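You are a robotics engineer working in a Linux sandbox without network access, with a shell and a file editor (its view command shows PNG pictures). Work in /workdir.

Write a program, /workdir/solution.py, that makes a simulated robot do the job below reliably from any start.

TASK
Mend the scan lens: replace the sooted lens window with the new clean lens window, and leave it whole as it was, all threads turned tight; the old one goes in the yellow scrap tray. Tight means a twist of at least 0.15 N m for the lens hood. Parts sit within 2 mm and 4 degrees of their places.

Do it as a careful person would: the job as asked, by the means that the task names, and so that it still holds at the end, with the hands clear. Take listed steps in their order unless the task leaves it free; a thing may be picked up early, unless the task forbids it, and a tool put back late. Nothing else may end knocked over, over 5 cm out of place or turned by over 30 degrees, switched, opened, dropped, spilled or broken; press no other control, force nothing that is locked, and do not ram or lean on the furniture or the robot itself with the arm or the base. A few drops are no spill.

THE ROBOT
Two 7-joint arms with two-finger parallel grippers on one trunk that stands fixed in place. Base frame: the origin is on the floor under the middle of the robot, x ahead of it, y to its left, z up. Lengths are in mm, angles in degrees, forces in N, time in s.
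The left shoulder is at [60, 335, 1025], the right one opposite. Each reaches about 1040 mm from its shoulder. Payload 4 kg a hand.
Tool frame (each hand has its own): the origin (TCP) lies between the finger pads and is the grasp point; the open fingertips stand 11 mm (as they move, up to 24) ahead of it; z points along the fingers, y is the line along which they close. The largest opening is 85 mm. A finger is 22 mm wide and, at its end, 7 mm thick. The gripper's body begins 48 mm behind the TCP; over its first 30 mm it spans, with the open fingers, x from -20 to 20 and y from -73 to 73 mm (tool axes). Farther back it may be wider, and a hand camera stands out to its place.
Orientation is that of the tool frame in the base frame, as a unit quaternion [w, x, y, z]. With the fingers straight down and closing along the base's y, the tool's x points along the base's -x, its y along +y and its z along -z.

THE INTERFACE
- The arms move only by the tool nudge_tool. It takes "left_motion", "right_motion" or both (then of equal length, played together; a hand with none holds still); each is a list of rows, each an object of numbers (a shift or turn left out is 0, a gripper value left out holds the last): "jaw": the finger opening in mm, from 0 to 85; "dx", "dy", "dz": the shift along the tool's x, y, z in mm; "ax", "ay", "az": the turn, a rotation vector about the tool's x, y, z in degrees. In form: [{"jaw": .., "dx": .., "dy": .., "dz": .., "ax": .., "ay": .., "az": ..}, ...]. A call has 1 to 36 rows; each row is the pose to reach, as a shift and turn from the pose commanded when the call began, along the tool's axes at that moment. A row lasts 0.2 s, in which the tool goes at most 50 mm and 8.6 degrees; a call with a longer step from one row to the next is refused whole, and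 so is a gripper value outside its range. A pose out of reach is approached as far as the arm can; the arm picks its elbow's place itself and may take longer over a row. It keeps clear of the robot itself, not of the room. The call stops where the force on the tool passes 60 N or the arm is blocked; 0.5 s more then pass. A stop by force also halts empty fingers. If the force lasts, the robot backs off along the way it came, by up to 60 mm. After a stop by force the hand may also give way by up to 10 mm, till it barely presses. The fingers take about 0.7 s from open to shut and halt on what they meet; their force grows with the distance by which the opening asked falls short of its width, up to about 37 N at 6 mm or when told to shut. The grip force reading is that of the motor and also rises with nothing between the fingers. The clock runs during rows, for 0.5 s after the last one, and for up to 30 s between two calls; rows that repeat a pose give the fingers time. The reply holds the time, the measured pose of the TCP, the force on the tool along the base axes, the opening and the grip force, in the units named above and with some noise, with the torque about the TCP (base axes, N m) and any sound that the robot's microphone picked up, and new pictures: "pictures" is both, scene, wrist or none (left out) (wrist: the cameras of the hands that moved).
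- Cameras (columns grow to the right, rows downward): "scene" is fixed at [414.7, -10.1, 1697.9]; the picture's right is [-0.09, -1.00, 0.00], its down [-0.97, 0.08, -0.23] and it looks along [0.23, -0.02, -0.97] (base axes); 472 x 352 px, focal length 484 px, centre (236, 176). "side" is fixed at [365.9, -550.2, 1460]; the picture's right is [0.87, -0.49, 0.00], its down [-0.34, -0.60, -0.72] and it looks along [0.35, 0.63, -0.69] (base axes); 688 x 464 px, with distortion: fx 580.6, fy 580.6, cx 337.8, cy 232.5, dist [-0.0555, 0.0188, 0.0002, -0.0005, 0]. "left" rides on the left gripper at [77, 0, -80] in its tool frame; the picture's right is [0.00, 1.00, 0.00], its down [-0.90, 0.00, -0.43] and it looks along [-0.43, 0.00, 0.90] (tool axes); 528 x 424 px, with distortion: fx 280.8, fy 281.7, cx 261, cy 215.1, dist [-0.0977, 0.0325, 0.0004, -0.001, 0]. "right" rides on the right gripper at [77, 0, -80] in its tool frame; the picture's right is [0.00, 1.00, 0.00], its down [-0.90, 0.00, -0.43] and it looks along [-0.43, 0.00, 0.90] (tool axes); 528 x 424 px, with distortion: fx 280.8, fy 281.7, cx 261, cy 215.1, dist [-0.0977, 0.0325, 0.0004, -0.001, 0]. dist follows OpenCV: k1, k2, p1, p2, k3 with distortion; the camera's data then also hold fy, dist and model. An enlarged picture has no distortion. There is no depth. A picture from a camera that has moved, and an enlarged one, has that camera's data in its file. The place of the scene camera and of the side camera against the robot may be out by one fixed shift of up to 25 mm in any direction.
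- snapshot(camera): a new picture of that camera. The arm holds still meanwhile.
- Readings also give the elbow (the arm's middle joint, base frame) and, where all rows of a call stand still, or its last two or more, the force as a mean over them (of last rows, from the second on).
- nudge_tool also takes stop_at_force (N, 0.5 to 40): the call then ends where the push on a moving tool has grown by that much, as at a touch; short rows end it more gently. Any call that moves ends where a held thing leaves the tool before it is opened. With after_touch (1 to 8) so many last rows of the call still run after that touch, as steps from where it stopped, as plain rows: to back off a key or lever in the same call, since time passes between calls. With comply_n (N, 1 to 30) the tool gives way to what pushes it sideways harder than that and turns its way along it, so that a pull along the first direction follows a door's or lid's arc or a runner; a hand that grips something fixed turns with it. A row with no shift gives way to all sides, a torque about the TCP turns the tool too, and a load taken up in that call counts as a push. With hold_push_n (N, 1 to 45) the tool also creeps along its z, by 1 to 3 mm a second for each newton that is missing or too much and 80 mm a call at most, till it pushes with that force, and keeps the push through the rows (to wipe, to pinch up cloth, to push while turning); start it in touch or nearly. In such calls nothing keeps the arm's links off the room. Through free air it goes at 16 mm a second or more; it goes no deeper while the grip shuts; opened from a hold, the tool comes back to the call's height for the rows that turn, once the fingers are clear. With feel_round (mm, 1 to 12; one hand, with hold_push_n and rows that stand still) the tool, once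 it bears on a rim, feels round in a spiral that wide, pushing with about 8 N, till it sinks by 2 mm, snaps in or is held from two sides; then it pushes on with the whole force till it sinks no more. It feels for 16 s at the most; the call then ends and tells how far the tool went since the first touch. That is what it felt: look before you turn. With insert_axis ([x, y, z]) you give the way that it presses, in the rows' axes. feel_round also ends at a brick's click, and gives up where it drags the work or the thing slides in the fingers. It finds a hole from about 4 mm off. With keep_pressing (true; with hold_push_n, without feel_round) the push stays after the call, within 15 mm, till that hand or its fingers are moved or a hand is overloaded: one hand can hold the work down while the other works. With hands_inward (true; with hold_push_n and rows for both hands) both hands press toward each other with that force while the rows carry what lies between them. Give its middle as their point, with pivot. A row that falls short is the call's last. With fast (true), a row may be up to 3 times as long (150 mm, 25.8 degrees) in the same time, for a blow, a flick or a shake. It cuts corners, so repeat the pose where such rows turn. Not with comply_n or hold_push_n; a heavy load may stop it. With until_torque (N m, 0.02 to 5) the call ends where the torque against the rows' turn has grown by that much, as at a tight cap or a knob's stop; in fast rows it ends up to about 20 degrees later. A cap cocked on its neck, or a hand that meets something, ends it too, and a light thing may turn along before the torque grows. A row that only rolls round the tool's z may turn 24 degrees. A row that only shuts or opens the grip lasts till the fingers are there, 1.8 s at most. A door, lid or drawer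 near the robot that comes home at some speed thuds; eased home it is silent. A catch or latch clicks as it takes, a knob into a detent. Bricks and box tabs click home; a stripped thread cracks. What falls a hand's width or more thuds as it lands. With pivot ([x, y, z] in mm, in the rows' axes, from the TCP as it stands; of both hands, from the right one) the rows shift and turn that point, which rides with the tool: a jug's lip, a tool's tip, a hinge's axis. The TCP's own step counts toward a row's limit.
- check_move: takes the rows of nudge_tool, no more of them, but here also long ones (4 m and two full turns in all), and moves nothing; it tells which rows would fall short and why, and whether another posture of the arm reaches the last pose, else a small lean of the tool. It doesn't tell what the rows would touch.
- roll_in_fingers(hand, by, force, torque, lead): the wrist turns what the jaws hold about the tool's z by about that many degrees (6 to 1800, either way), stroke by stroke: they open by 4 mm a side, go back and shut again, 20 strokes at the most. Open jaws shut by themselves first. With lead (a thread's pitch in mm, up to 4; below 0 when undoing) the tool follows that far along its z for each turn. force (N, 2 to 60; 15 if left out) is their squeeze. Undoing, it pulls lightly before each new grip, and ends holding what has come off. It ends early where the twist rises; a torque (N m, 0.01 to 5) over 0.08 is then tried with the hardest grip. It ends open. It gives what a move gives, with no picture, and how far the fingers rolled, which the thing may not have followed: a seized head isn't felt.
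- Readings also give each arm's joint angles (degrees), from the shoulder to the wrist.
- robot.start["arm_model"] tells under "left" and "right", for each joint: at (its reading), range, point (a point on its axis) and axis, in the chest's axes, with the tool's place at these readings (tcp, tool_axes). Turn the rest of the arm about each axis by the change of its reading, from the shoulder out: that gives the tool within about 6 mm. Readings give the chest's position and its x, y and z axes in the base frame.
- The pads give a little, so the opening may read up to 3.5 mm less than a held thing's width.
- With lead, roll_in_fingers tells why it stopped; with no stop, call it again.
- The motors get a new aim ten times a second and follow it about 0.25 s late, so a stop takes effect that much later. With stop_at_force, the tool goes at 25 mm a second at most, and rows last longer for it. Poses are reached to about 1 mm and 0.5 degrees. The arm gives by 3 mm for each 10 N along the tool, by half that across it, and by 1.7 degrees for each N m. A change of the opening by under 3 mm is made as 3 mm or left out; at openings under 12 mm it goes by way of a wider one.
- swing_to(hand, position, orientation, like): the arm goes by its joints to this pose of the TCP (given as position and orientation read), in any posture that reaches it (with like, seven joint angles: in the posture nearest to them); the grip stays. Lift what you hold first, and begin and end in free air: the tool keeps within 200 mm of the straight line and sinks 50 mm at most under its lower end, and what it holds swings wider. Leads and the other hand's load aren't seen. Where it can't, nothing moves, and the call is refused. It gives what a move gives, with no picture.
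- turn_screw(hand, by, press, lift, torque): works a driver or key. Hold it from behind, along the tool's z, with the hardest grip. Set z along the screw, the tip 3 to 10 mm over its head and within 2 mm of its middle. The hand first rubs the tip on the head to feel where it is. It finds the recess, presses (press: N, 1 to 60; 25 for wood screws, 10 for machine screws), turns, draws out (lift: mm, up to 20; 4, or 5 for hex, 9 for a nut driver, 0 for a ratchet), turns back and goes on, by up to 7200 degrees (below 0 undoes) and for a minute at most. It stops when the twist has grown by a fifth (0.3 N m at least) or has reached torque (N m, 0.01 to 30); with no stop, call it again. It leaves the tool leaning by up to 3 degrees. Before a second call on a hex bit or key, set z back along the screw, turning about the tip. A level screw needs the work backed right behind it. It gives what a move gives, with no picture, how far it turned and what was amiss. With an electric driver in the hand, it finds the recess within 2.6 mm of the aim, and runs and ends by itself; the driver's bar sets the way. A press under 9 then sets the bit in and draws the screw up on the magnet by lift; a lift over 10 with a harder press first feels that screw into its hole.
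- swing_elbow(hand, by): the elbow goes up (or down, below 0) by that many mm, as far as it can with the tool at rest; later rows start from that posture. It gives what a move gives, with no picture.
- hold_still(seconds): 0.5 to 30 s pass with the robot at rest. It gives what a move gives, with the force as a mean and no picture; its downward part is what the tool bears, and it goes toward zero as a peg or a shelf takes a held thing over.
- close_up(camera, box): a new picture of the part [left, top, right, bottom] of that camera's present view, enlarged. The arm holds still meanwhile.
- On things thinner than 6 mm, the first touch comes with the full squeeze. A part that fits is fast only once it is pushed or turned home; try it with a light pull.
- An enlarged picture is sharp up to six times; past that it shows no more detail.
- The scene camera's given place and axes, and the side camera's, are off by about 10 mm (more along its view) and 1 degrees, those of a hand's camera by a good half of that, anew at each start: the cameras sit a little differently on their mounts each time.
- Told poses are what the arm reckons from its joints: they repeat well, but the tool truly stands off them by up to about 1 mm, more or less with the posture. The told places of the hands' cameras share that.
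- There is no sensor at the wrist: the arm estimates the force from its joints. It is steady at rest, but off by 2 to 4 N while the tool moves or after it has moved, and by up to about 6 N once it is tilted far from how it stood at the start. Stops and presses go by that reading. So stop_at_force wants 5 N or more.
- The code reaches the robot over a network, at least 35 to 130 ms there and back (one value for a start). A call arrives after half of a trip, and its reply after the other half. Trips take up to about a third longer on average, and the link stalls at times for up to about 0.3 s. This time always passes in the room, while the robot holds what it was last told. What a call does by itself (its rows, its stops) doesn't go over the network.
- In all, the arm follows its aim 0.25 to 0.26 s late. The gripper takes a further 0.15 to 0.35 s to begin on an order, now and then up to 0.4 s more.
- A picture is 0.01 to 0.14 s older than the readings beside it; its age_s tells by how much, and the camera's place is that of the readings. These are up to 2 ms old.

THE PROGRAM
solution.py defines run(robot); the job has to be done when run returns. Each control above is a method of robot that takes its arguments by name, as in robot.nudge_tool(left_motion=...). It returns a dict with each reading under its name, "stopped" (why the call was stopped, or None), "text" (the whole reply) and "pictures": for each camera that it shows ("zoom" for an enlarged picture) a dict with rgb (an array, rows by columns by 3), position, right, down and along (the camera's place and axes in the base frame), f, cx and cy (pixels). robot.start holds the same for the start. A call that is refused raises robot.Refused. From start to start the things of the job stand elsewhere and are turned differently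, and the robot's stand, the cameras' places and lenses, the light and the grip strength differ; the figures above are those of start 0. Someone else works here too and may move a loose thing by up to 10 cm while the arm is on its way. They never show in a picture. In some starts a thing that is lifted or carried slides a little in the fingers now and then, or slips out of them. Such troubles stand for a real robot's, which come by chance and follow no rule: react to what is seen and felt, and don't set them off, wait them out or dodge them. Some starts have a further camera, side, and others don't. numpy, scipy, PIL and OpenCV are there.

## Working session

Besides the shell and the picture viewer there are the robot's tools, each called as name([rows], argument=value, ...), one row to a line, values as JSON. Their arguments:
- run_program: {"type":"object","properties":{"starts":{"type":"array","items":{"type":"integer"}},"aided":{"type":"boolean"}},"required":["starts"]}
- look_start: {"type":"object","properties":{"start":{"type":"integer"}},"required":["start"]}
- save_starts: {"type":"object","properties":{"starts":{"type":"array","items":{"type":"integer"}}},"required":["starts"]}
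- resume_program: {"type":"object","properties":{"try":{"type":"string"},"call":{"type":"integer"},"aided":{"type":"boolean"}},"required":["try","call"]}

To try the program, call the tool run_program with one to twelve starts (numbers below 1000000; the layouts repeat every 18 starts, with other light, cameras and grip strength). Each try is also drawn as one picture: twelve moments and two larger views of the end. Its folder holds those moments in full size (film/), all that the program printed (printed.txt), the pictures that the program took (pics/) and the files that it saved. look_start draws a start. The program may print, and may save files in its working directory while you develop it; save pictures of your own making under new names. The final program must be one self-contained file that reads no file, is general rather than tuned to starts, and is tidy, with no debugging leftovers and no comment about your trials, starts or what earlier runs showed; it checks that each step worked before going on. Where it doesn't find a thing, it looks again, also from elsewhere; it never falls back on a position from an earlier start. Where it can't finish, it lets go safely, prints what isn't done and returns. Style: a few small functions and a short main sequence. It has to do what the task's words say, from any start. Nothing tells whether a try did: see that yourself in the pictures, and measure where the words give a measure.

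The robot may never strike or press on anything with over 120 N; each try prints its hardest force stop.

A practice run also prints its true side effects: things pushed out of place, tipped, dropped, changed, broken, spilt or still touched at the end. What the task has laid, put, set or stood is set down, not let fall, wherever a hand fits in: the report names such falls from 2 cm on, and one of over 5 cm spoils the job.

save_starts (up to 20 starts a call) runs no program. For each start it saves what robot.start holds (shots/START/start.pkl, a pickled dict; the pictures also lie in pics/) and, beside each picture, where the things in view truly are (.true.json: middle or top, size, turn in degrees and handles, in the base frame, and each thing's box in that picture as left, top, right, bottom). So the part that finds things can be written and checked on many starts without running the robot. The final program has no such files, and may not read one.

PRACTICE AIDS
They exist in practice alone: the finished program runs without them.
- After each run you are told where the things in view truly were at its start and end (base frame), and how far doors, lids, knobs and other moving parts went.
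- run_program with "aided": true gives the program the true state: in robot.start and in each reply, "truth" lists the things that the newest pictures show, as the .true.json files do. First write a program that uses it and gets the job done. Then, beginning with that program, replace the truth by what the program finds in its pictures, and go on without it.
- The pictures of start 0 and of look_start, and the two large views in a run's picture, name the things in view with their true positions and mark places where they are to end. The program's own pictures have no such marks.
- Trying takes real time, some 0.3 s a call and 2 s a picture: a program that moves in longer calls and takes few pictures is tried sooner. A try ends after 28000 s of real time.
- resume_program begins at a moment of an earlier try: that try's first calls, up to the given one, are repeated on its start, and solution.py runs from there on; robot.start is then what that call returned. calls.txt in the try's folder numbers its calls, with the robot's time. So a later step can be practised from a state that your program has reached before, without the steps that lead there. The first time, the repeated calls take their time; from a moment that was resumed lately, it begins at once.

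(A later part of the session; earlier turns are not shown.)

run_program(starts=[0,1,2,3,4,5,6,7,8,9,14,16], aided=true)

```text
start 0: the program ran to its end; ended at 547 s after 243 calls; force stops 0; side effects: none; picture: runs/013_start0/film.png
truly, at the start (base frame, mm): scan lens middle [659.0, 24.0, 770.0], turned -92.0 degrees; clean lens window middle [619.0, -230.0, 753.0], turned -103.0 degrees; window collar middle [659.0, 24.0, 808.0], turned -92.0 degrees; lens hood middle [659.0, 24.0, 806.0], turned -92.0 degrees; sooted lens window middle [659.0, 24.0, 803.0], turned -92.0 degrees; lens scrap top [653.0, 195.0, 744.0], turned -75.0 degrees; yellow scrap tray middle [653.0, 195.0, 753.0], turned -75.0 degrees; lens parts board middle [606.0, -238.0, 743.0], turned -90.0 degrees
truly, at the end (base frame, mm): scan lens middle [659.0, 24.0, 770.0], turned -80.0 degrees; clean lens window middle [658.0, 24.0, 803.0], turned -85.0 degrees; window collar middle [658.0, 23.0, 808.0], turned -80.0 degrees; lens hood middle [659.0, 24.0, 805.0], turned -139.0 degrees; sooted lens window middle [651.0, 194.0, 751.0], turned -62.0 degrees; lens scrap top [653.0, 195.0, 744.0], turned -75.0 degrees; lens parts board middle [606.0, -238.0, 743.0], turned -90.0 degrees; yellow scrap tray middle [653.0, 195.0, 753.0], turned -75.0 degrees
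Setback: the window collar did not get down to its place
Setback: the sooted window is not where it was
The scan lens is mended and the sooted window lies in the scrap tray.

start 1: the program crashed; ended at 241 s after 78 calls; force stops 0; side effects: lens hood is still touched; picture: runs/013_start1/film.png
truly, at the start (base frame, mm): scan lens middle [660.0, -29.0, 770.0], turned -123.0 degrees; clean lens window middle [469.0, -143.0, 753.0], turned -96.0 degrees; window collar middle [660.0, -29.0, 808.0], turned -123.0 degrees; lens hood middle [660.0, -29.0, 806.0], turned -123.0 degrees; sooted lens window middle [660.0, -29.0, 803.0], turned -123.0 degrees; lens scrap top [840.0, 131.0, 744.0], turned -128.0 degrees; lens parts board middle [533.0, -148.0, 743.0], turned -133.0 degrees; scan lens leaflet middle [732.0, -300.0, 873.0], turned -133.0 degrees; amber laser shield middle [846.0, -457.0, 1060.0], slid to 165.0 (shut 0.0, open 165.0); yellow scrap tray middle [840.0, 131.0, 753.0], turned -128.0 degrees
truly, at the end (base frame, mm): scan lens middle [660.0, -30.0, 770.0], turned -111.0 degrees; clean lens window middle [469.0, -143.0, 753.0], turned -96.0 degrees; window collar middle [643.0, -109.0, 753.0], turned 60.0 degrees; lens hood middle [578.0, -115.0, 804.0], turned -52.0 degrees; sooted lens window middle [643.0, -113.0, 763.0], turned 73.0 degrees; lens scrap top [840.0, 131.0, 744.0], turned -128.0 degrees; lens parts board middle [532.0, -149.0, 743.0], turned -134.0 degrees; scan lens leaflet middle [732.0, -300.0, 873.0], turned -133.0 degrees; metal card middle [925.0, -90.0, 740.0], turned -135.0 degrees; metal card middle [926.0, -90.0, 743.0], turned -135.0 degrees; metal card middle [926.0, -90.0, 741.0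], turned -136.0 degrees; yellow scrap tray middle [840.0, 131.0, 753.0], turned -128.0 degrees; grey spacer middle [934.0, -38.0, 748.0], turned -135.0 degrees; grey spacer middle [976.0, -80.0, 748.0], turned -135.0 degrees
truly, parts that move: amber laser shield slides from 0 (shut) to 165 (open) mm: 165 at the start, 165 to 165 on the way, 165 at the end
Setback: the right arm did not get to its place
Setback: the right arm did not get to its place
Setback: the right arm did not get to its place
Setback: the right arm did not get to its place
Setback: the right arm did not get to its place
Setback: the right arm did not get to its place
Setback: the right arm did not get to its place
Setback: the right arm did not get to its place
Stopped, as too many setbacks. Not done: take off the lens hood, take off the window collar, scrap the sooted window, put on the clean window, put on the window collar, screw on the lens hood.
Traceback (most recent call last):
  File "solution.py", line 859, in run
    try: _run(_Robot(robot))
         ~~~~^^^^^^^^^^^^^^^
  File "solution.py", line 784, in run
    free_hands(cell)
    ~~~~~~~~~~^^^^^^
  File "solution.py", line 839, in g
    try: r = f(*a, **k)
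             ~^^^^^^^^^
  File "solution.py", line 749, in free_hands
    park(cell, arm, [arm])
    ~~~~^^^^^^^^^^^^^^^^^^
  File "solution.py", line 839, in g
    try: r = f(*a, **k)
             ~^^^^^^^^^
  File "solution.py", line 664, in park
    set_down(cell, arm, place, grip_axes(cell, arm, arm.part, place))
    ~~~~~~~~^^^^^^^^^^^^^^^^^^^^^^^^^^^^^^^^^^^^^^^^^^^^^^^^^^^^^^^^^
  File "solution.py", line 839, in g
    try: r = f(*a, **k)
             ~^^^^^^^^^
  File "solution.py", line 652, in set_down
    foot, tilt = carry(cell, arm, place, axes)
                 ~~~~~^^^^^^^^^^^^^^^^^^^^^^^^
  File "solution.py", line 839, in g
    try: r = f(*a, **k)
             ~^^^^^^^^^
  File "solution.py", line 631, in carry
    travel(cell, arm, place + arm.bench * UP - hand @ foot, axes, part.grip)
    ~~~~~~^^^^^^^^^^^^^^^^^^^^^^^^^^^^^^^^^^^^^^^^^^^^^^^^^^^^^^^^^^^^^^^^^^
  File "solution.py", line 575, in travel
    raise Setback(f"the {arm.name} arm did not get to its place")
<run_path>.Setback: the right arm did not get to its place

start 2: the program ran to its end; ended at 454 s after 201 calls; force stops 0; side effects: none; picture: runs/013_start2/film.png
truly, at the start (base frame, mm): scan lens middle [626.0, 21.0, 770.0], turned -51.0 degrees; clean lens window middle [646.0, -177.0, 753.0], turned 98.0 degrees; window collar middle [626.0, 21.0, 808.0], turned -51.0 degrees; lens hood middle [626.0, 21.0, 806.0], turned -51.0 degrees; sooted lens window middle [626.0, 21.0, 803.0], turned -51.0 degrees; lens scrap top [637.0, 217.0, 744.0], turned -63.0 degrees; lens parts board middle [633.0, -196.0, 743.0], turned -87.0 degrees; yellow scrap tray middle [637.0, 217.0, 753.0], turned -63.0 degrees; scan lens leaflet middle [890.0, -140.0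, 873.0], turned -90.0 degrees
truly, at the end (base frame, mm): scan lens middle [625.0, 21.0, 770.0], turned -51.0 degrees; clean lens window middle [625.0, 21.0, 803.0], turned 113.0 degrees; window collar middle [626.0, 21.0, 808.0], turned -53.0 degrees; lens hood middle [625.0, 21.0, 805.0], turned -67.0 degrees; sooted lens window middle [634.0, 215.0, 751.0], turned -33.0 degrees; lens scrap top [637.0, 217.0, 744.0], turned -63.0 degrees; yellow scrap tray middle [637.0, 217.0, 753.0], turned -63.0 degrees; lens parts board middle [633.0, -196.0, 743.0], turned -87.0 degrees
The scan lens is mended and the sooted window lies in the scrap tray.

start 3: the program crashed; ended at 686 s after 253 calls; force stops 0; side effects: lens hood is still touched; picture: runs/013_start3/film.png
truly, at the start (base frame, mm): scan lens middle [619.0, -6.0, 770.0], turned -95.0 degrees; clean lens window middle [660.0, -221.0, 753.0], turned 98.0 degrees; window collar middle [619.0, -6.0, 808.0], turned -95.0 degrees; lens hood middle [619.0, -6.0, 806.0], turned -95.0 degrees; sooted lens window middle [619.0, -6.0, 803.0], turned -95.0 degrees; lens scrap top [591.0, 214.0, 744.0], turned -98.0 degrees; yellow scrap tray middle [591.0, 214.0, 753.0], turned -98.0 degrees; lens parts board middle [640.0, -207.0, 743.0], turned -113.0 degrees; grey spacer middle [838.0, 183.0, 748.0], turned -90.0 degrees; scan lens leaflet middle [890.0, -140.0, 873.0], turned -90.0 degrees
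truly, at the end (base frame, mm): scan lens middle [655.0, -1.0, 770.0], turned -89.0 degrees; clean lens window middle [655.0, -1.0, 803.0], turned 117.0 degrees; window collar middle [655.0, -1.0, 808.0], turned -89.0 degrees; lens hood middle [640.0, -43.0, 833.0], turned 24.0 degrees; sooted lens window middle [589.0, 213.0, 751.0], turned -71.0 degrees; lens scrap top [591.0, 214.0, 744.0], turned -98.0 degrees; lens parts board middle [640.0, -207.0, 743.0], turned -113.0 degrees; scan lens leaflet middle [890.0, -140.0, 873.0], turned -90.0 degrees; yellow scrap tray middle [591.0, 214.0, 753.0], turned -98.0 degrees; metal card middle [869.0, 141.0, 743.0], turned -90.0 degrees; grey spacer middle [838.0, 183.0, 748.0], turned -90.0 degrees; grey spacer middle [897.0, 183.0, 748.0], turned -90.0 degrees
Setback: the lens hood did not get tight
Setback: the right arm did not get to its place
Setback: the right arm did not get to its place
Setback: the right arm did not get to its place
Setback: the right arm did not get to its place
Setback: the right arm did not get to its place
Setback: the right arm did not get to its place
Setback: the right arm did not get to its place
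Stopped, as too many setbacks. Not done: screw on the lens hood.
Traceback (most recent call last):
  File "solution.py", line 859, in run
    try: _run(_Robot(robot))
         ~~~~^^^^^^^^^^^^^^^
  File "solution.py", line 784, in run
    free_hands(cell)
    ~~~~~~~~~~^^^^^^
  File "solution.py", line 839, in g
    try: r = f(*a, **k)
             ~^^^^^^^^^
  File "solution.py", line 749, in free_hands
    park(cell, arm, [arm])
    ~~~~^^^^^^^^^^^^^^^^^^
  File "solution.py", line 839, in g
    try: r = f(*a, **k)
             ~^^^^^^^^^
  File "solution.py", line 664, in park
    set_down(cell, arm, place, grip_axes(cell, arm, arm.part, place))
    ~~~~~~~~^^^^^^^^^^^^^^^^^^^^^^^^^^^^^^^^^^^^^^^^^^^^^^^^^^^^^^^^^
  File "solution.py", line 839, in g
    try: r = f(*a, **k)
             ~^^^^^^^^^
  File "solution.py", line 652, in set_down
    foot, tilt = carry(cell, arm, place, axes)
                 ~~~~~^^^^^^^^^^^^^^^^^^^^^^^^
  File "solution.py", line 839, in g
    try: r = f(*a, **k)
             ~^^^^^^^^^
  File "solution.py", line 631, in carry
    travel(cell, arm, place + arm.bench * UP - hand @ foot, axes, part.grip)
    ~~~~~~^^^^^^^^^^^^^^^^^^^^^^^^^^^^^^^^^^^^^^^^^^^^^^^^^^^^^^^^^^^^^^^^^^
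  File "solution.py", line 575, in travel
    raise Setback(f"the {arm.name} arm did not get to its place")
<run_path>.Setback: the right arm did not get to its place

start 4: the program ran to its end; ended at 493 s after 218 calls; force stops 0; side effects: none; picture: runs/013_start4/film.png
truly, at the start (base frame, mm): scan lens middle [655.0, 85.0, 770.0], turned -43.0 degrees; clean lens window middle [731.0, -96.0, 753.0], turned -126.0 degrees; window collar middle [655.0, 85.0, 808.0], turned -43.0 degrees; lens hood middle [655.0, 85.0, 806.0], turned -43.0 degrees; sooted lens window middle [655.0, 85.0, 803.0], turned -43.0 degrees; lens scrap top [722.0, 308.0, 744.0], turned -65.0 degrees; lens parts board middle [689.0, -173.0, 743.0], turned -86.0 degrees; yellow scrap tray middle [722.0, 308.0, 753.0], turned -65.0 degrees; scan lens leaflet middle [919.0, -90.0, 873.0], turned -90.0 degrees
truly, at the end (base frame, mm): scan lens middle [655.0, 85.0, 770.0], turned -40.0 degrees; clean lens window middle [654.0, 85.0, 803.0], turned -158.0 degrees; window collar middle [654.0, 85.0, 808.0], turned -42.0 degrees; lens hood middle [655.0, 85.0, 805.0], turned -21.0 degrees; sooted lens window middle [717.0, 308.0, 751.0], turned -16.0 degrees; lens scrap top [723.0, 308.0, 744.0], turned -65.0 degrees; yellow scrap tray middle [723.0, 308.0, 753.0], turned -65.0 degrees; lens parts board middle [689.0, -173.0, 743.0], turned -86.0 degrees
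The scan lens is mended and the sooted window lies in the scrap tray.

start 5: the program crashed; ended at 235 s after 82 calls; force stops 0; side effects: lens hood is still touched; picture: runs/013_start5/film.png
truly, at the start (base frame, mm): scan lens middle [615.0, -12.0, 770.0], turned -84.0 degrees; clean lens window middle [711.0, -173.0, 753.0], turned 157.0 degrees; window collar middle [615.0, -12.0, 808.0], turned -84.0 degrees; lens hood middle [615.0, -12.0, 806.0], turned -84.0 degrees; sooted lens window middle [615.0, -12.0, 803.0], turned -84.0 degrees; lens scrap top [634.0, 254.0, 744.0], turned -78.0 degrees; yellow scrap tray middle [634.0, 254.0, 753.0], turned -78.0 degrees; lens parts board middle [645.0, -198.0, 743.0], turned -93.0 degrees
truly, at the end (base frame, mm): scan lens middle [615.0, -13.0, 770.0], turned -74.0 degrees; clean lens window middle [711.0, -173.0, 753.0], turned 157.0 degrees; window collar middle [615.0, -12.0, 808.0], turned -74.0 degrees; lens hood middle [614.0, -12.0, 834.0], turned 25.0 degrees; sooted lens window middle [615.0, -12.0, 803.0], turned -74.0 degrees; lens scrap top [634.0, 254.0, 744.0], turned -78.0 degrees; lens parts board middle [645.0, -198.0, 743.0], turned -93.0 degrees; scan lens leaflet middle [878.0, -96.0, 873.0], turned -92.0 degrees; yellow scrap tray middle [634.0, 254.0, 753.0], turned -78.0 degrees; metal card middle [868.0, 190.0, 740.0], turned -90.0 degrees; metal card middle [869.0, 191.0, 743.0], turned -90.0 degrees; grey spacer middle [838.0, 233.0, 748.0], turned -90.0 degrees; grey spacer middle [897.0, 233.0, 748.0], turned -90.0 degrees; filter plug middle [770.0, -291.0, 628.0], turned 0.0 degrees
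Setback: the right arm did not get to its place
Setback: the right arm did not get to its place
Setback: the right arm did not get to its place
Setback: the right arm did not get to its place
Setback: the right arm did not get to its place
Setback: the right arm did not get to its place
Setback: the right arm did not get to its place
Setback: the right arm did not get to its place
Stopped, as too many setbacks. Not done: take off the lens hood, take off the window collar, scrap the sooted window, put on the clean window, put on the window collar, screw on the lens hood.
Traceback (most recent call last):
  File "solution.py", line 859, in run
    try: _run(_Robot(robot))
         ~~~~^^^^^^^^^^^^^^^
  File "solution.py", line 784, in run
    free_hands(cell)
    ~~~~~~~~~~^^^^^^
  File "solution.py", line 839, in g
    try: r = f(*a, **k)
             ~^^^^^^^^^
  File "solution.py", line 749, in free_hands
    park(cell, arm, [arm])
    ~~~~^^^^^^^^^^^^^^^^^^
  File "solution.py", line 839, in g
    try: r = f(*a, **k)
             ~^^^^^^^^^
  File "solution.py", line 664, in park
    set_down(cell, arm, place, grip_axes(cell, arm, arm.part, place))
    ~~~~~~~~^^^^^^^^^^^^^^^^^^^^^^^^^^^^^^^^^^^^^^^^^^^^^^^^^^^^^^^^^
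  File "solution.py", line 839, in g
    try: r = f(*a, **k)
             ~^^^^^^^^^
  File "solution.py", line 652, in set_down
    foot, tilt = carry(cell, arm, place, axes)
                 ~~~~~^^^^^^^^^^^^^^^^^^^^^^^^
  File "solution.py", line 839, in g
    try: r = f(*a, **k)
             ~^^^^^^^^^
  File "solution.py", line 631, in carry
    travel(cell, arm, place + arm.bench * UP - hand @ foot, axes, part.grip)
    ~~~~~~^^^^^^^^^^^^^^^^^^^^^^^^^^^^^^^^^^^^^^^^^^^^^^^^^^^^^^^^^^^^^^^^^^
  File "solution.py", line 575, in travel
    raise Setback(f"the {arm.name} arm did not get to its place")
<run_path>.Setback: the right arm did not get to its place

start 6: the program ran to its end; ended at 457 s after 201 calls; force stops 0; side effects: none; picture: runs/013_start6/film.png
truly, at the start (base frame, mm): scan lens middle [617.0, 45.0, 770.0], turned -61.0 degrees; clean lens window middle [574.0, -217.0, 753.0], turned 155.0 degrees; window collar middle [617.0, 45.0, 808.0], turned -61.0 degrees; lens hood middle [617.0, 45.0, 806.0], turned -61.0 degrees; sooted lens window middle [617.0, 45.0, 803.0], turned -61.0 degrees; lens scrap top [645.0, 273.0, 744.0], turned -108.0 degrees; yellow scrap tray middle [645.0, 273.0, 753.0], turned -108.0 degrees; lens parts board middle [645.0, -167.0, 743.0], turned -71.0 degrees; grey spacer middle [838.0, 233.0, 748.0], turned -90.0 degrees; metal card middle [869.0, 191.0, 743.0], turned -90.0 degrees
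truly, at the end (base frame, mm): scan lens middle [618.0, 46.0, 770.0], turned -62.0 degrees; clean lens window middle [618.0, 46.0, 803.0], turned 172.0 degrees; window collar middle [617.0, 46.0, 808.0], turned -64.0 degrees; lens hood middle [618.0, 46.0, 805.0], turned -39.0 degrees; sooted lens window middle [642.0, 270.0, 751.0], turned -37.0 degrees; lens scrap top [645.0, 273.0, 744.0], turned -108.0 degrees; yellow scrap tray middle [645.0, 273.0, 753.0], turned -108.0 degrees; lens parts board middle [645.0, -167.0, 743.0], turned -71.0 degrees
The scan lens is mended and the sooted window lies in the scrap tray.

start 7: the program ran to its end; ended at 617 s after 314 calls; force stops 0; side effects: none; picture: runs/013_start7/film.png
truly, at the start (base frame, mm): scan lens middle [642.0, 41.0, 770.0], turned -100.0 degrees; clean lens window middle [584.0, -251.0, 753.0], turned 98.0 degrees; window collar middle [642.0, 41.0, 808.0], turned -100.0 degrees; lens hood middle [642.0, 41.0, 806.0], turned -100.0 degrees; sooted lens window middle [642.0, 41.0, 803.0], turned -100.0 degrees; lens scrap top [633.0, 252.0, 744.0], turned -65.0 degrees; yellow scrap tray middle [633.0, 252.0, 753.0], turned -65.0 degrees; lens parts board middle [646.0, -219.0, 743.0], turned -68.0 degrees; grey spacer middle [838.0, 183.0, 748.0], turned -90.0 degrees
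truly, at the end (base frame, mm): scan lens middle [641.0, 41.0, 770.0], turned -92.0 degrees; clean lens window middle [641.0, 41.0, 803.0], turned 83.0 degrees; window collar middle [641.0, 41.0, 808.0], turned -64.0 degrees; lens hood middle [641.0, 41.0, 805.0], turned -84.0 degrees; sooted lens window middle [630.0, 249.0, 751.0], turned -72.0 degrees; lens scrap top [633.0, 252.0, 744.0], turned -65.0 degrees; yellow scrap tray middle [633.0, 252.0, 753.0], turned -65.0 degrees; lens parts board middle [646.0, -219.0, 743.0], turned -68.0 degrees
Setback: the left arm did not get to its place
Setback: the right arm did not get to its place
Setback: the clean window sits askew in the fingers
Setback: the clean window is not where it was
Setback: the clean window did not go onto its seat
Setback: the clean window is not where it was
The scan lens is mended and the sooted window lies in the scrap tray.

start 8: the program ran to its end; ended at 851 s after 369 calls; force stops 0; side effects: none; picture: runs/013_start8/film.png
truly, at the start (base frame, mm): scan lens middle [634.0, -58.0, 770.0], turned -78.0 degrees; clean lens window middle [675.0, -267.0, 753.0], turned -91.0 degrees; window collar middle [634.0, -58.0, 808.0], turned -78.0 degrees; lens hood middle [634.0, -58.0, 806.0], turned -78.0 degrees; sooted lens window middle [634.0, -58.0, 803.0], turned -78.0 degrees; lens scrap top [683.0, 205.0, 744.0], turned -99.0 degrees; yellow scrap tray middle [683.0, 205.0, 753.0], turned -99.0 degrees; lens parts board middle [655.0, -283.0, 743.0], turned -81.0 degrees; grey spacer middle [838.0, 133.0, 748.0], turned -90.0 degrees
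truly, at the end (base frame, mm): scan lens middle [672.0, -58.0, 770.0], turned -63.0 degrees; clean lens window middle [672.0, -57.0, 803.0], turned -68.0 degrees; window collar middle [672.0, -57.0, 808.0], turned -69.0 degrees; lens hood middle [672.0, -58.0, 809.0], turned 33.0 degrees; sooted lens window middle [683.0, 204.0, 751.0], turned -45.0 degrees; lens scrap top [683.0, 205.0, 744.0], turned -99.0 degrees; lens parts board middle [655.0, -283.0, 743.0], turned -81.0 degrees; yellow scrap tray middle [683.0, 205.0, 753.0], turned -99.0 degrees
Setback: the sooted window did not get down to its place
Setback: the lens hood did not get tight
Setback: the right arm did not get to its place
Setback: the right arm did not get to its place
Setback: the right arm did not get to its place
Setback: the right arm did not get to its place
Setback: the right arm did not get to its place
Setback: the right arm did not get to its place
Setback: the right arm did not get to its place
Stopped, as too many setbacks. Not done: screw on the lens hood.

start 9: the program ran to its end; ended at 454 s after 196 calls; force stops 0; side effects: none; picture: runs/013_start9/film.png
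truly, at the start (base frame, mm): scan lens middle [649.0, 33.0, 770.0], turned -134.0 degrees; clean lens window middle [665.0, -180.0, 753.0], turned 131.0 degrees; window collar middle [649.0, 33.0, 808.0], turned -134.0 degrees; lens hood middle [649.0, 33.0, 806.0], turned -134.0 degrees; sooted lens window middle [649.0, 33.0, 803.0], turned -134.0 degrees; lens scrap top [686.0, 213.0, 744.0], turned -93.0 degrees; yellow scrap tray middle [686.0, 213.0, 753.0], turned -93.0 degrees; lens parts board middle [734.0, -184.0, 743.0], turned -91.0 degrees
truly, at the end (base frame, mm): scan lens middle [648.0, 33.0, 770.0], turned -130.0 degrees; clean lens window middle [648.0, 33.0, 803.0], turned 145.0 degrees; window collar middle [648.0, 33.0, 808.0], turned -134.0 degrees; lens hood middle [648.0, 33.0, 805.0], turned -147.0 degrees; sooted lens window middle [683.0, 213.0, 751.0], turned -112.0 degrees; lens scrap top [686.0, 213.0, 744.0], turned -93.0 degrees; yellow scrap tray middle [686.0, 213.0, 753.0], turned -93.0 degrees; lens parts board middle [734.0, -184.0, 743.0], turned -91.0 degrees
The scan lens is mended and the sooted window lies in the scrap tray.

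start 14: the program crashed; ended at 235 s after 76 calls; force stops 0; side effects: lens hood is still touched; picture: runs/013_start14/film.png
truly, at the start (base frame, mm): scan lens middle [612.0, -122.0, 770.0], turned -106.0 degrees; clean lens window middle [689.0, -361.0, 753.0], turned -114.0 degrees; window collar middle [612.0, -122.0, 808.0], turned -106.0 degrees; lens hood middle [612.0, -122.0, 806.0], turned -106.0 degrees; sooted lens window middle [612.0, -122.0, 803.0], turned -106.0 degrees; lens scrap top [611.0, 123.0, 744.0], turned -100.0 degrees; yellow scrap tray middle [611.0, 123.0, 753.0], turned -100.0 degrees; lens parts board middle [655.0, -337.0, 743.0], turned -91.0 degrees
truly, at the end (base frame, mm): scan lens middle [612.0, -122.0, 770.0], turned -95.0 degrees; clean lens window middle [689.0, -361.0, 753.0], turned -114.0 degrees; window collar middle [612.0, -122.0, 808.0], turned -95.0 degrees; lens hood middle [615.0, -121.0, 833.0], turned 25.0 degrees; sooted lens window middle [612.0, -122.0, 803.0], turned -95.0 degrees; lens scrap top [611.0, 123.0, 744.0], turned -100.0 degrees; lens parts board middle [655.0, -337.0, 743.0], turned -91.0 degrees; yellow scrap tray middle [611.0, 123.0, 753.0], turned -100.0 degrees; scan lens leaflet middle [890.0, -240.0, 873.0], turned -90.0 degrees; grey spacer middle [838.0, 83.0, 748.0], turned -90.0 degrees; metal card middle [868.0, 40.0, 740.0], turned -90.0 degrees; metal card middle [869.0, 41.0, 743.0], turned -90.0 degrees; grey spacer middle [897.0, 83.0, 748.0], turned -90.0 degrees; filter plug middle [770.0, -441.0, 628.0], turned 0.0 degrees
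Setback: the right arm did not get to its place
Setback: the right arm did not get to its place
Setback: the right arm did not get to its place
Setback: the right arm did not get to its place
Setback: the right arm did not get to its place
Setback: the right arm did not get to its place
Setback: the right arm did not get to its place
Setback: the right arm did not get to its place
Stopped, as too many setbacks. Not done: take off the lens hood, take off the window collar, scrap the sooted window, put on the clean window, put on the window collar, screw on the lens hood.
Traceback (most recent call last):
  File "solution.py", line 859, in run
    try: _run(_Robot(robot))
         ~~~~^^^^^^^^^^^^^^^
  File "solution.py", line 784, in run
    free_hands(cell)
    ~~~~~~~~~~^^^^^^
  File "solution.py", line 839, in g
    try: r = f(*a, **k)
             ~^^^^^^^^^
  File "solution.py", line 749, in free_hands
    park(cell, arm, [arm])
    ~~~~^^^^^^^^^^^^^^^^^^
  File "solution.py", line 839, in g
    try: r = f(*a, **k)
             ~^^^^^^^^^
  File "solution.py", line 664, in park
    set_down(cell, arm, place, grip_axes(cell, arm, arm.part, place))
    ~~~~~~~~^^^^^^^^^^^^^^^^^^^^^^^^^^^^^^^^^^^^^^^^^^^^^^^^^^^^^^^^^
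  File "solution.py", line 839, in g
    try: r = f(*a, **k)
             ~^^^^^^^^^
  File "solution.py", line 652, in set_down
    foot, tilt = carry(cell, arm, place, axes)
                 ~~~~~^^^^^^^^^^^^^^^^^^^^^^^^
  File "solution.py", line 839, in g
    try: r = f(*a, **k)
             ~^^^^^^^^^
  File "solution.py", line 631, in carry
    travel(cell, arm, place + arm.bench * UP - hand @ foot, axes, part.grip)
    ~~~~~~^^^^^^^^^^^^^^^^^^^^^^^^^^^^^^^^^^^^^^^^^^^^^^^^^^^^^^^^^^^^^^^^^^
  File "solution.py", line 575, in travel
    raise Setback(f"the {arm.name} arm did not get to its place")
<run_path>.Setback: the right arm did not get to its place

start 16: the program ran to its end; ended at 479 s after 211 calls; force stops 0; side effects: none; picture: runs/013_start16/film.png
truly, at the start (base frame, mm): scan lens middle [738.0, 114.0, 770.0], turned -53.0 degrees; clean lens window middle [673.0, -75.0, 753.0], turned -176.0 degrees; window collar middle [738.0, 114.0, 808.0], turned -53.0 degrees; lens hood middle [738.0, 114.0, 806.0], turned -53.0 degrees; sooted lens window middle [738.0, 114.0, 803.0], turned -53.0 degrees; lens scrap top [700.0, 370.0, 744.0], turned -105.0 degrees; lens parts board middle [669.0, -141.0, 743.0], turned -81.0 degrees; yellow scrap tray middle [700.0, 370.0, 753.0], turned -105.0 degrees
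truly, at the end (base frame, mm): scan lens middle [737.0, 114.0, 770.0], turned -54.0 degrees; clean lens window middle [737.0, 114.0, 803.0], turned 116.0 degrees; window collar middle [737.0, 114.0, 808.0], turned -60.0 degrees; lens hood middle [737.0, 114.0, 805.0], turned 3.0 degrees; sooted lens window middle [696.0, 363.0, 751.0], turned -34.0 degrees; lens scrap top [700.0, 370.0, 744.0], turned -105.0 degrees; yellow scrap tray middle [700.0, 370.0, 753.0], turned -105.0 degrees; lens parts board middle [669.0, -141.0, 743.0], turned -81.0 degrees
The scan lens is mended and the sooted window lies in the scrap tray.
```

```bash
cd /workdir && sed -n '/\] unscrew/,$p' runs/013_start1/log.txt | cut -c1-300 | head -32; echo; sed -n '/\] screw_on/,$p' runs/013_start3/log.txt | sed -n '/check_seat/,$p' | cut -c1-260 | head -44
```

```text
[55 79s] unscrew right
[56 151s]     . roll_ r {'by': -1800, 'force': 25, 'torque': 0.3, 'lead': -1.0} [660.8, -29.5, 823.1] z [-0.3 -0.1] w 66.8 F [-1.0, 0.4, -0.2] j 43.3 165.7 fingers rolled: -770.0 strokes: 5
[56 151s]       TRUE lens hood [660.0, -29.0, 808.0] tilt 0 yaw -72.0
[57 155s]     . nudge r  [659.2, -29.5, 823.4] z [0.1 0.3] w 66.8 F [0.5, 0.3, 0.7] j 45.3 68.4
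[58 156s]     . nudge r  [659.6, -29.4, 823.5] z [-0.   0.3] w 66.8 F [-1.0, 0.7, -0.7] j 45.0 93.6
[59 158s]     . nudge r  [659.5, -29.2, 822.6] z [-0.   0.4] w 66.8 F [-0.3, -0.4, 0.4] j 44.9 118.8
[60 159s]     . nudge r  [659.6, -29.0, 822.8] z [-0.   0.4] w 53.5 F [1.0, 1.2, 0.4] j 44.9 118.8
[61 161s]     . nudge r  [659.6, -29.0, 822.8] z [-0.   0.4] w 53.5 F [4.1, 3.0, -6.4] j 45.0 118.8
[62 162s]     . nudge r  [659.6, -29.0, 822.8] z [0.1 0.3] w 53.5 F [1.5, 1.0, 1.2] j 44.9 118.7
[63 220s]     . roll_ r {'by': -1800, 'force': 25, 'torque': 0.3, 'lead': -1.0} [659.9, -29.7, 823.7] z [0.1 0.4] w 67.5 F [-0.3, -0.5, -0.3] j 45.9 4.1 fingers rolled: -408.0 strokes: 5 stopped: the twist at the wrist rose to the torque asked for
[64 224s]     . nudge r  [659.4, -28.5, 823.4] z [0.2 0.3] w 67.5 F [-1.7, -0.1, 0.3] j 46.4 -106.7
[65 226s]     . nudge r  [659.2, -28.2, 823.8] z [-0.1  0.1] w 67.5 F [-1.2, -0.1, -0.1] j 45.9 -160.5
[66 228s]     . nudge r  [659.6, -28.1, 823.9] z [0. 0.] w 67.5 F [-1.7, -0.2, -0.5] j 46.9 -175.6 right hand out of reach, approached as far as the arm can: row 5 (row 5: joint 7 at its end (1 is at the shoulder); short by 0.0 mm and 6.0 degrees)
[67 230s]     . nudge r  [659.6, -29.8, 824.5] z [-0.1 -0. ] w 53.5 F [-0.5, -2.8, 0.8] j 47.0 -175.6
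[68 232s]     . nudge r  [659.6, -28.8, 829.3] z [ 0.  -0.1] w 53.5 F [-0.7, -1.7, 2.4] j 46.6 -175.6
[68 232s]       TRUE lens hood [659.0, -29.0, 814.0] tilt 0 yaw -22.0
[68 232s] park  right (right)
[68 232s]    free_place  lens hood (right) -> [ 566.15 -137.54    6.  ] 
[68 232s] set_down  right [ 566.15 -137.54    6.  ] 
[69 233s]     . nudge r  [658.1, -27.5, 841.9] z [0. 0.] w 53.5 F [-0.3, -1.4, -1.3] j 46.0 -175.4 right hand out of reach, approached as far as the arm can: row 3 (row 3: joint 7 at its end (1 is at the shoulder); short by 7.0 mm and 0.0 degrees)
[69 233s]       TRUE window collar [659.0, -29.0, 809.0] tilt 4 yaw -110.0
[69 233s]       TRUE lens hood [658.0, -28.0, 826.0] tilt 0 yaw -22.0
[69 233s]       TRUE sooted lens window [659.0, -29.0, 805.0] tilt 4 yaw -110.0
[70 234s]     . nudge r  [625.7, -64.6, 848.9] z [ 0.2 -0. ] w 53.5 F [-0.8, -0.7, -1.3] j 61.9 -175.1 right hand out of reach, approached as far as the arm can: row 3 (row 3: joint 7 at its end (1 is at the shoulder); short by 22.0 mm and 6.0 degrees)
[70 234s]       TRUE window collar [643.0, -109.0, 753.0] tilt 161 yaw 60.0
[70 234s]       TRUE lens hood [626.0, -65.0, 834.0] tilt 36 yaw -37.0
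[70 234s]       TRUE sooted lens window [643.0, -113.0, 763.0] tilt 153 yaw 73.0
[70 234s] SETBACK in carry : the right arm did not get to its place
[70 234s] free_hands 
[70 234s] park  right (right)
[70 234s]    free_place  lens hood (right) -> [ 566.15 -137.54    6.  ] 
[70 234s] set_down  right [ 566.15 -137.54    6.  ] 

[179 385s] check_seat  right lens hood 56
[181 386s]    fit pic181 scan lens [618.08  -6.82 738.76] -> ([618.21  -6.06 738.76] [0. 0. 0.] 0.92) err [-0.79 -0.06 -1.24]
[183 387s]    fit pic183 lens hood [618.08  -5.84 795.29] 5 -> ([617.95  -5.86 795.37] [-0.06  0.28  0.  ] 0.65) err [-1.05  0.14 -0.63]
[183 387s] grasp  right lens hood
[184 388s]     . nudge r  [619.5, -6.3, 867.4] z [-0.  -0.1] w 67.9 F [0.0, -0.5, -0.5] j 49.8 104.4
[185 390s]     . nudge r  [618.3, -6.3, 866.8] z [-0.  -0.1] w 74.1 F [0.4, -0.5, -1.3] j 50.2 104.1
[187 391s]    fit pic187 lens hood [617.94  -6.1  795.27] 5 -> ([617.88  -6.12 795.31] [-0.05  0.15  0.  ] 0.69) err [-1.12 -0.12 -0.69]
[188 392s]     . nudge r  [617.7, -6.4, 847.9] z [-0.  -0.1] w 74.1 F [-0.2, 0.0, -0.1] j 51.9 103.0
[189 394s]     . nudge r {'stop_at_force': 10} [617.5, -6.2, 822.1] z [-0.  -0.1] w 74.1 F [0.7, 0.4, -1.2] j 53.6 102.1
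[190 395s]     . nudge r  [617.7, -5.7, 822.3] z [0. 0.] w 53.6 F [1.7, 0.7, -1.4] j 53.6 102.1
[191 462s]     . roll_ r {'by': 1800, 'force': 25, 'torque': 0.3, 'lead': 1.0} [618.7, -6.6, 819.7] z [0.7 0.5] w 67.9 F [1.6, -1.2, -1.2] j 57.1 -157.3 fingers rolled: 1020.0 strokes: 6
[191 462s]       TRUE lens hood [619.0, -6.0, 806.0] tilt 0 yaw 46.0
[192 465s]     . nudge r  [617.7, -6.1, 819.3] z [ 0.3 -0.1] w 67.9 F [-0.2, -0.9, -1.6] j 57.6 -175.5 right hand out of reach, approached as far as the arm can: row 6 (row 6: joint 7 at its end (1 is at the shoulder); short by 0.0 mm and 8.0 degrees)
[193 468s]     . nudge r  [618.0, -6.2, 820.5] z [0.1 0.1] w 67.9 F [0.1, -0.2, -3.3] j 57.0 -67.8
[194 472s]     . nudge r  [617.9, -6.1, 820.1] z [0.2 0. ] w 67.9 F [-0.7, 0.8, -2.5] j 57.1 -175.5 right hand out of reach, approached as far as the arm can: row 15 (row 15: joint 7 at its end (1 is at the shoulder); short by 0.0 mm and 6.0 degrees)
[195 491s]     . roll_ r {'by': 1800, 'force': 25, 'torque': 0.3, 'lead': 1.0} [613.2, -6.1, 818.1] z [0.1 0.5] w 0.0 F [0.8, -2.0, -1.5] j 58.9 3.6 fingers rolled: 0.0 strokes: 0 stopped: the grip shut on nothing
[195 491s]       TRUE scan lens [652.0, -3.0, 770.0] tilt 0 yaw -90.0
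[195 491s]       TRUE clean lens window [651.0, -3.0, 803.0] tilt 0 yaw 119.0
[195 491s]       TRUE window collar [652.0, -3.0, 808.0] tilt 0 yaw -88.0
[195 491s]       TRUE lens hood [652.0, -3.0, 806.0] tilt 0 yaw 39.0
[196 492s]     . nudge r  [614.0, -5.1, 818.5] z [-0.1 -0.2] w 0.0 F [-8.5, -2.2, 0.9] j 57.4 3.6
[197 495s]     . nudge r  [615.6, -6.9, 817.6] z [-0.2  0.2] w 0.0 F [-10.6, -3.0, 1.7] j 57.5 91.0
[197 495s]       TRUE scan lens [655.0, -2.0, 771.0] tilt 0 yaw -91.0
[197 495s]       TRUE clean lens window [655.0, -2.0, 803.0] tilt 0 yaw 117.0
[197 495s]       TRUE window collar [655.0, -2.0, 808.0] tilt 0 yaw -90.0
[197 495s]       TRUE lens hood [655.0, -2.0, 806.0] tilt 0 yaw 2.0
[198 498s]     . nudge r  [618.5, -6.5, 816.9] z [0.2 0.2] w 0.0 F [-1.9, -1.2, -0.8] j 57.0 175.3
[198 498s]       TRUE window collar [656.0, 0.0, 808.0] tilt 0 yaw -93.0
[199 500s]     . roll_ r {'by': 1800, 'force': 25, 'torque': 0.3, 'lead': 1.0} [618.5, -6.4, 817.0] z [0.3 0.2] w 0.0 F [-1.1, -1.8, -0.2] j 57.1 175.3 fingers rolled: 0.0 strokes: 0 stopped: the jaws are shut, and hold nothing
[200 501s]     . nudge r  [618.0, -6.0, 817.0] z [0.3 0.2] w 0.0 F [0.3, -2.0, -0.3] j 57.3 175.4
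[201 502s]     . nudge r  [618.0, -5.7, 817.0] z [0.3 0.2] w 0.0 F [0.4, -1.1, -0.6] j 57.2 175.6
[202 502s]     . nudge r  [618.0, -5.7, 817.0] z [0.3 0.2] w 0.0 F [0.6, -1.1, -0.4] j 57.2 175.6
[203 504s]     . roll_ r {'by': 1800, 'force': 25, 'torque': 0.3, 'lead': 1.0} [618.0, -5.7, 817.0] z [0.3 0.2] w 0.0 F [0.6, -1.0, -0.5] j 57.2 175.6 fingers rolled: 0.0 strokes: 0 stopped: the jaws are shut, and hold nothing
[204 505s]     . nudge r  [618.3, -5.8, 817.0] z [ 0.1 -0.3] w 0.0 F [0.9, -0.4, -1.8] j 56.3 174.6
[205 506s]     . nudge r  [617.8, -6.4, 817.5] z [ 0.1 -0.3] w 0.0 F [0.1, -0.7, -2.3] j 56.6 174.8
[206 507s]     . nudge r  [617.8, -6.4, 817.4] z [ 0.1 -0.3] w 0.0 F [0.2, -0.6, -2.0] j 56.6 174.8
[206 507s] SETBACK in screw_on : the lens hood did not get tight
[206 507s] free_hands 
[207 508s]     . nudge r  [617.8, -6.4, 817.4] z [ 0.1 -0.3] w 13.9 F [0.1, -0.8, -2.2] j 56.6 174.8
[208 509s]     . nudge r  [618.2, -6.5, 858.8] z [ 0.1 -0.3] w 13.9 F [0.1, -3.0, -1.5] j 53.8 173.0
[209 512s]     . nudge r  [500.0, -289.0, 1061.1] z [0.3 0.2] w 13.9 F [-1.4, -1.3, -1.5] j 83.0 164.8
[209 512s] find_lens_again 
[210 514s]     . nudge l  [559.0, 159.7, 1059.3] z [-0.2  0.3] w 50.5 F [1.7, 0.1, -1.3] j 61.1 126.1
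[211 516s]     . nudge r  [559.7, -159.0, 1059.4] z [-0.  -0.3] w 13.9 F [0.0, 0.0, -2.2] j 63.5 161.9
```

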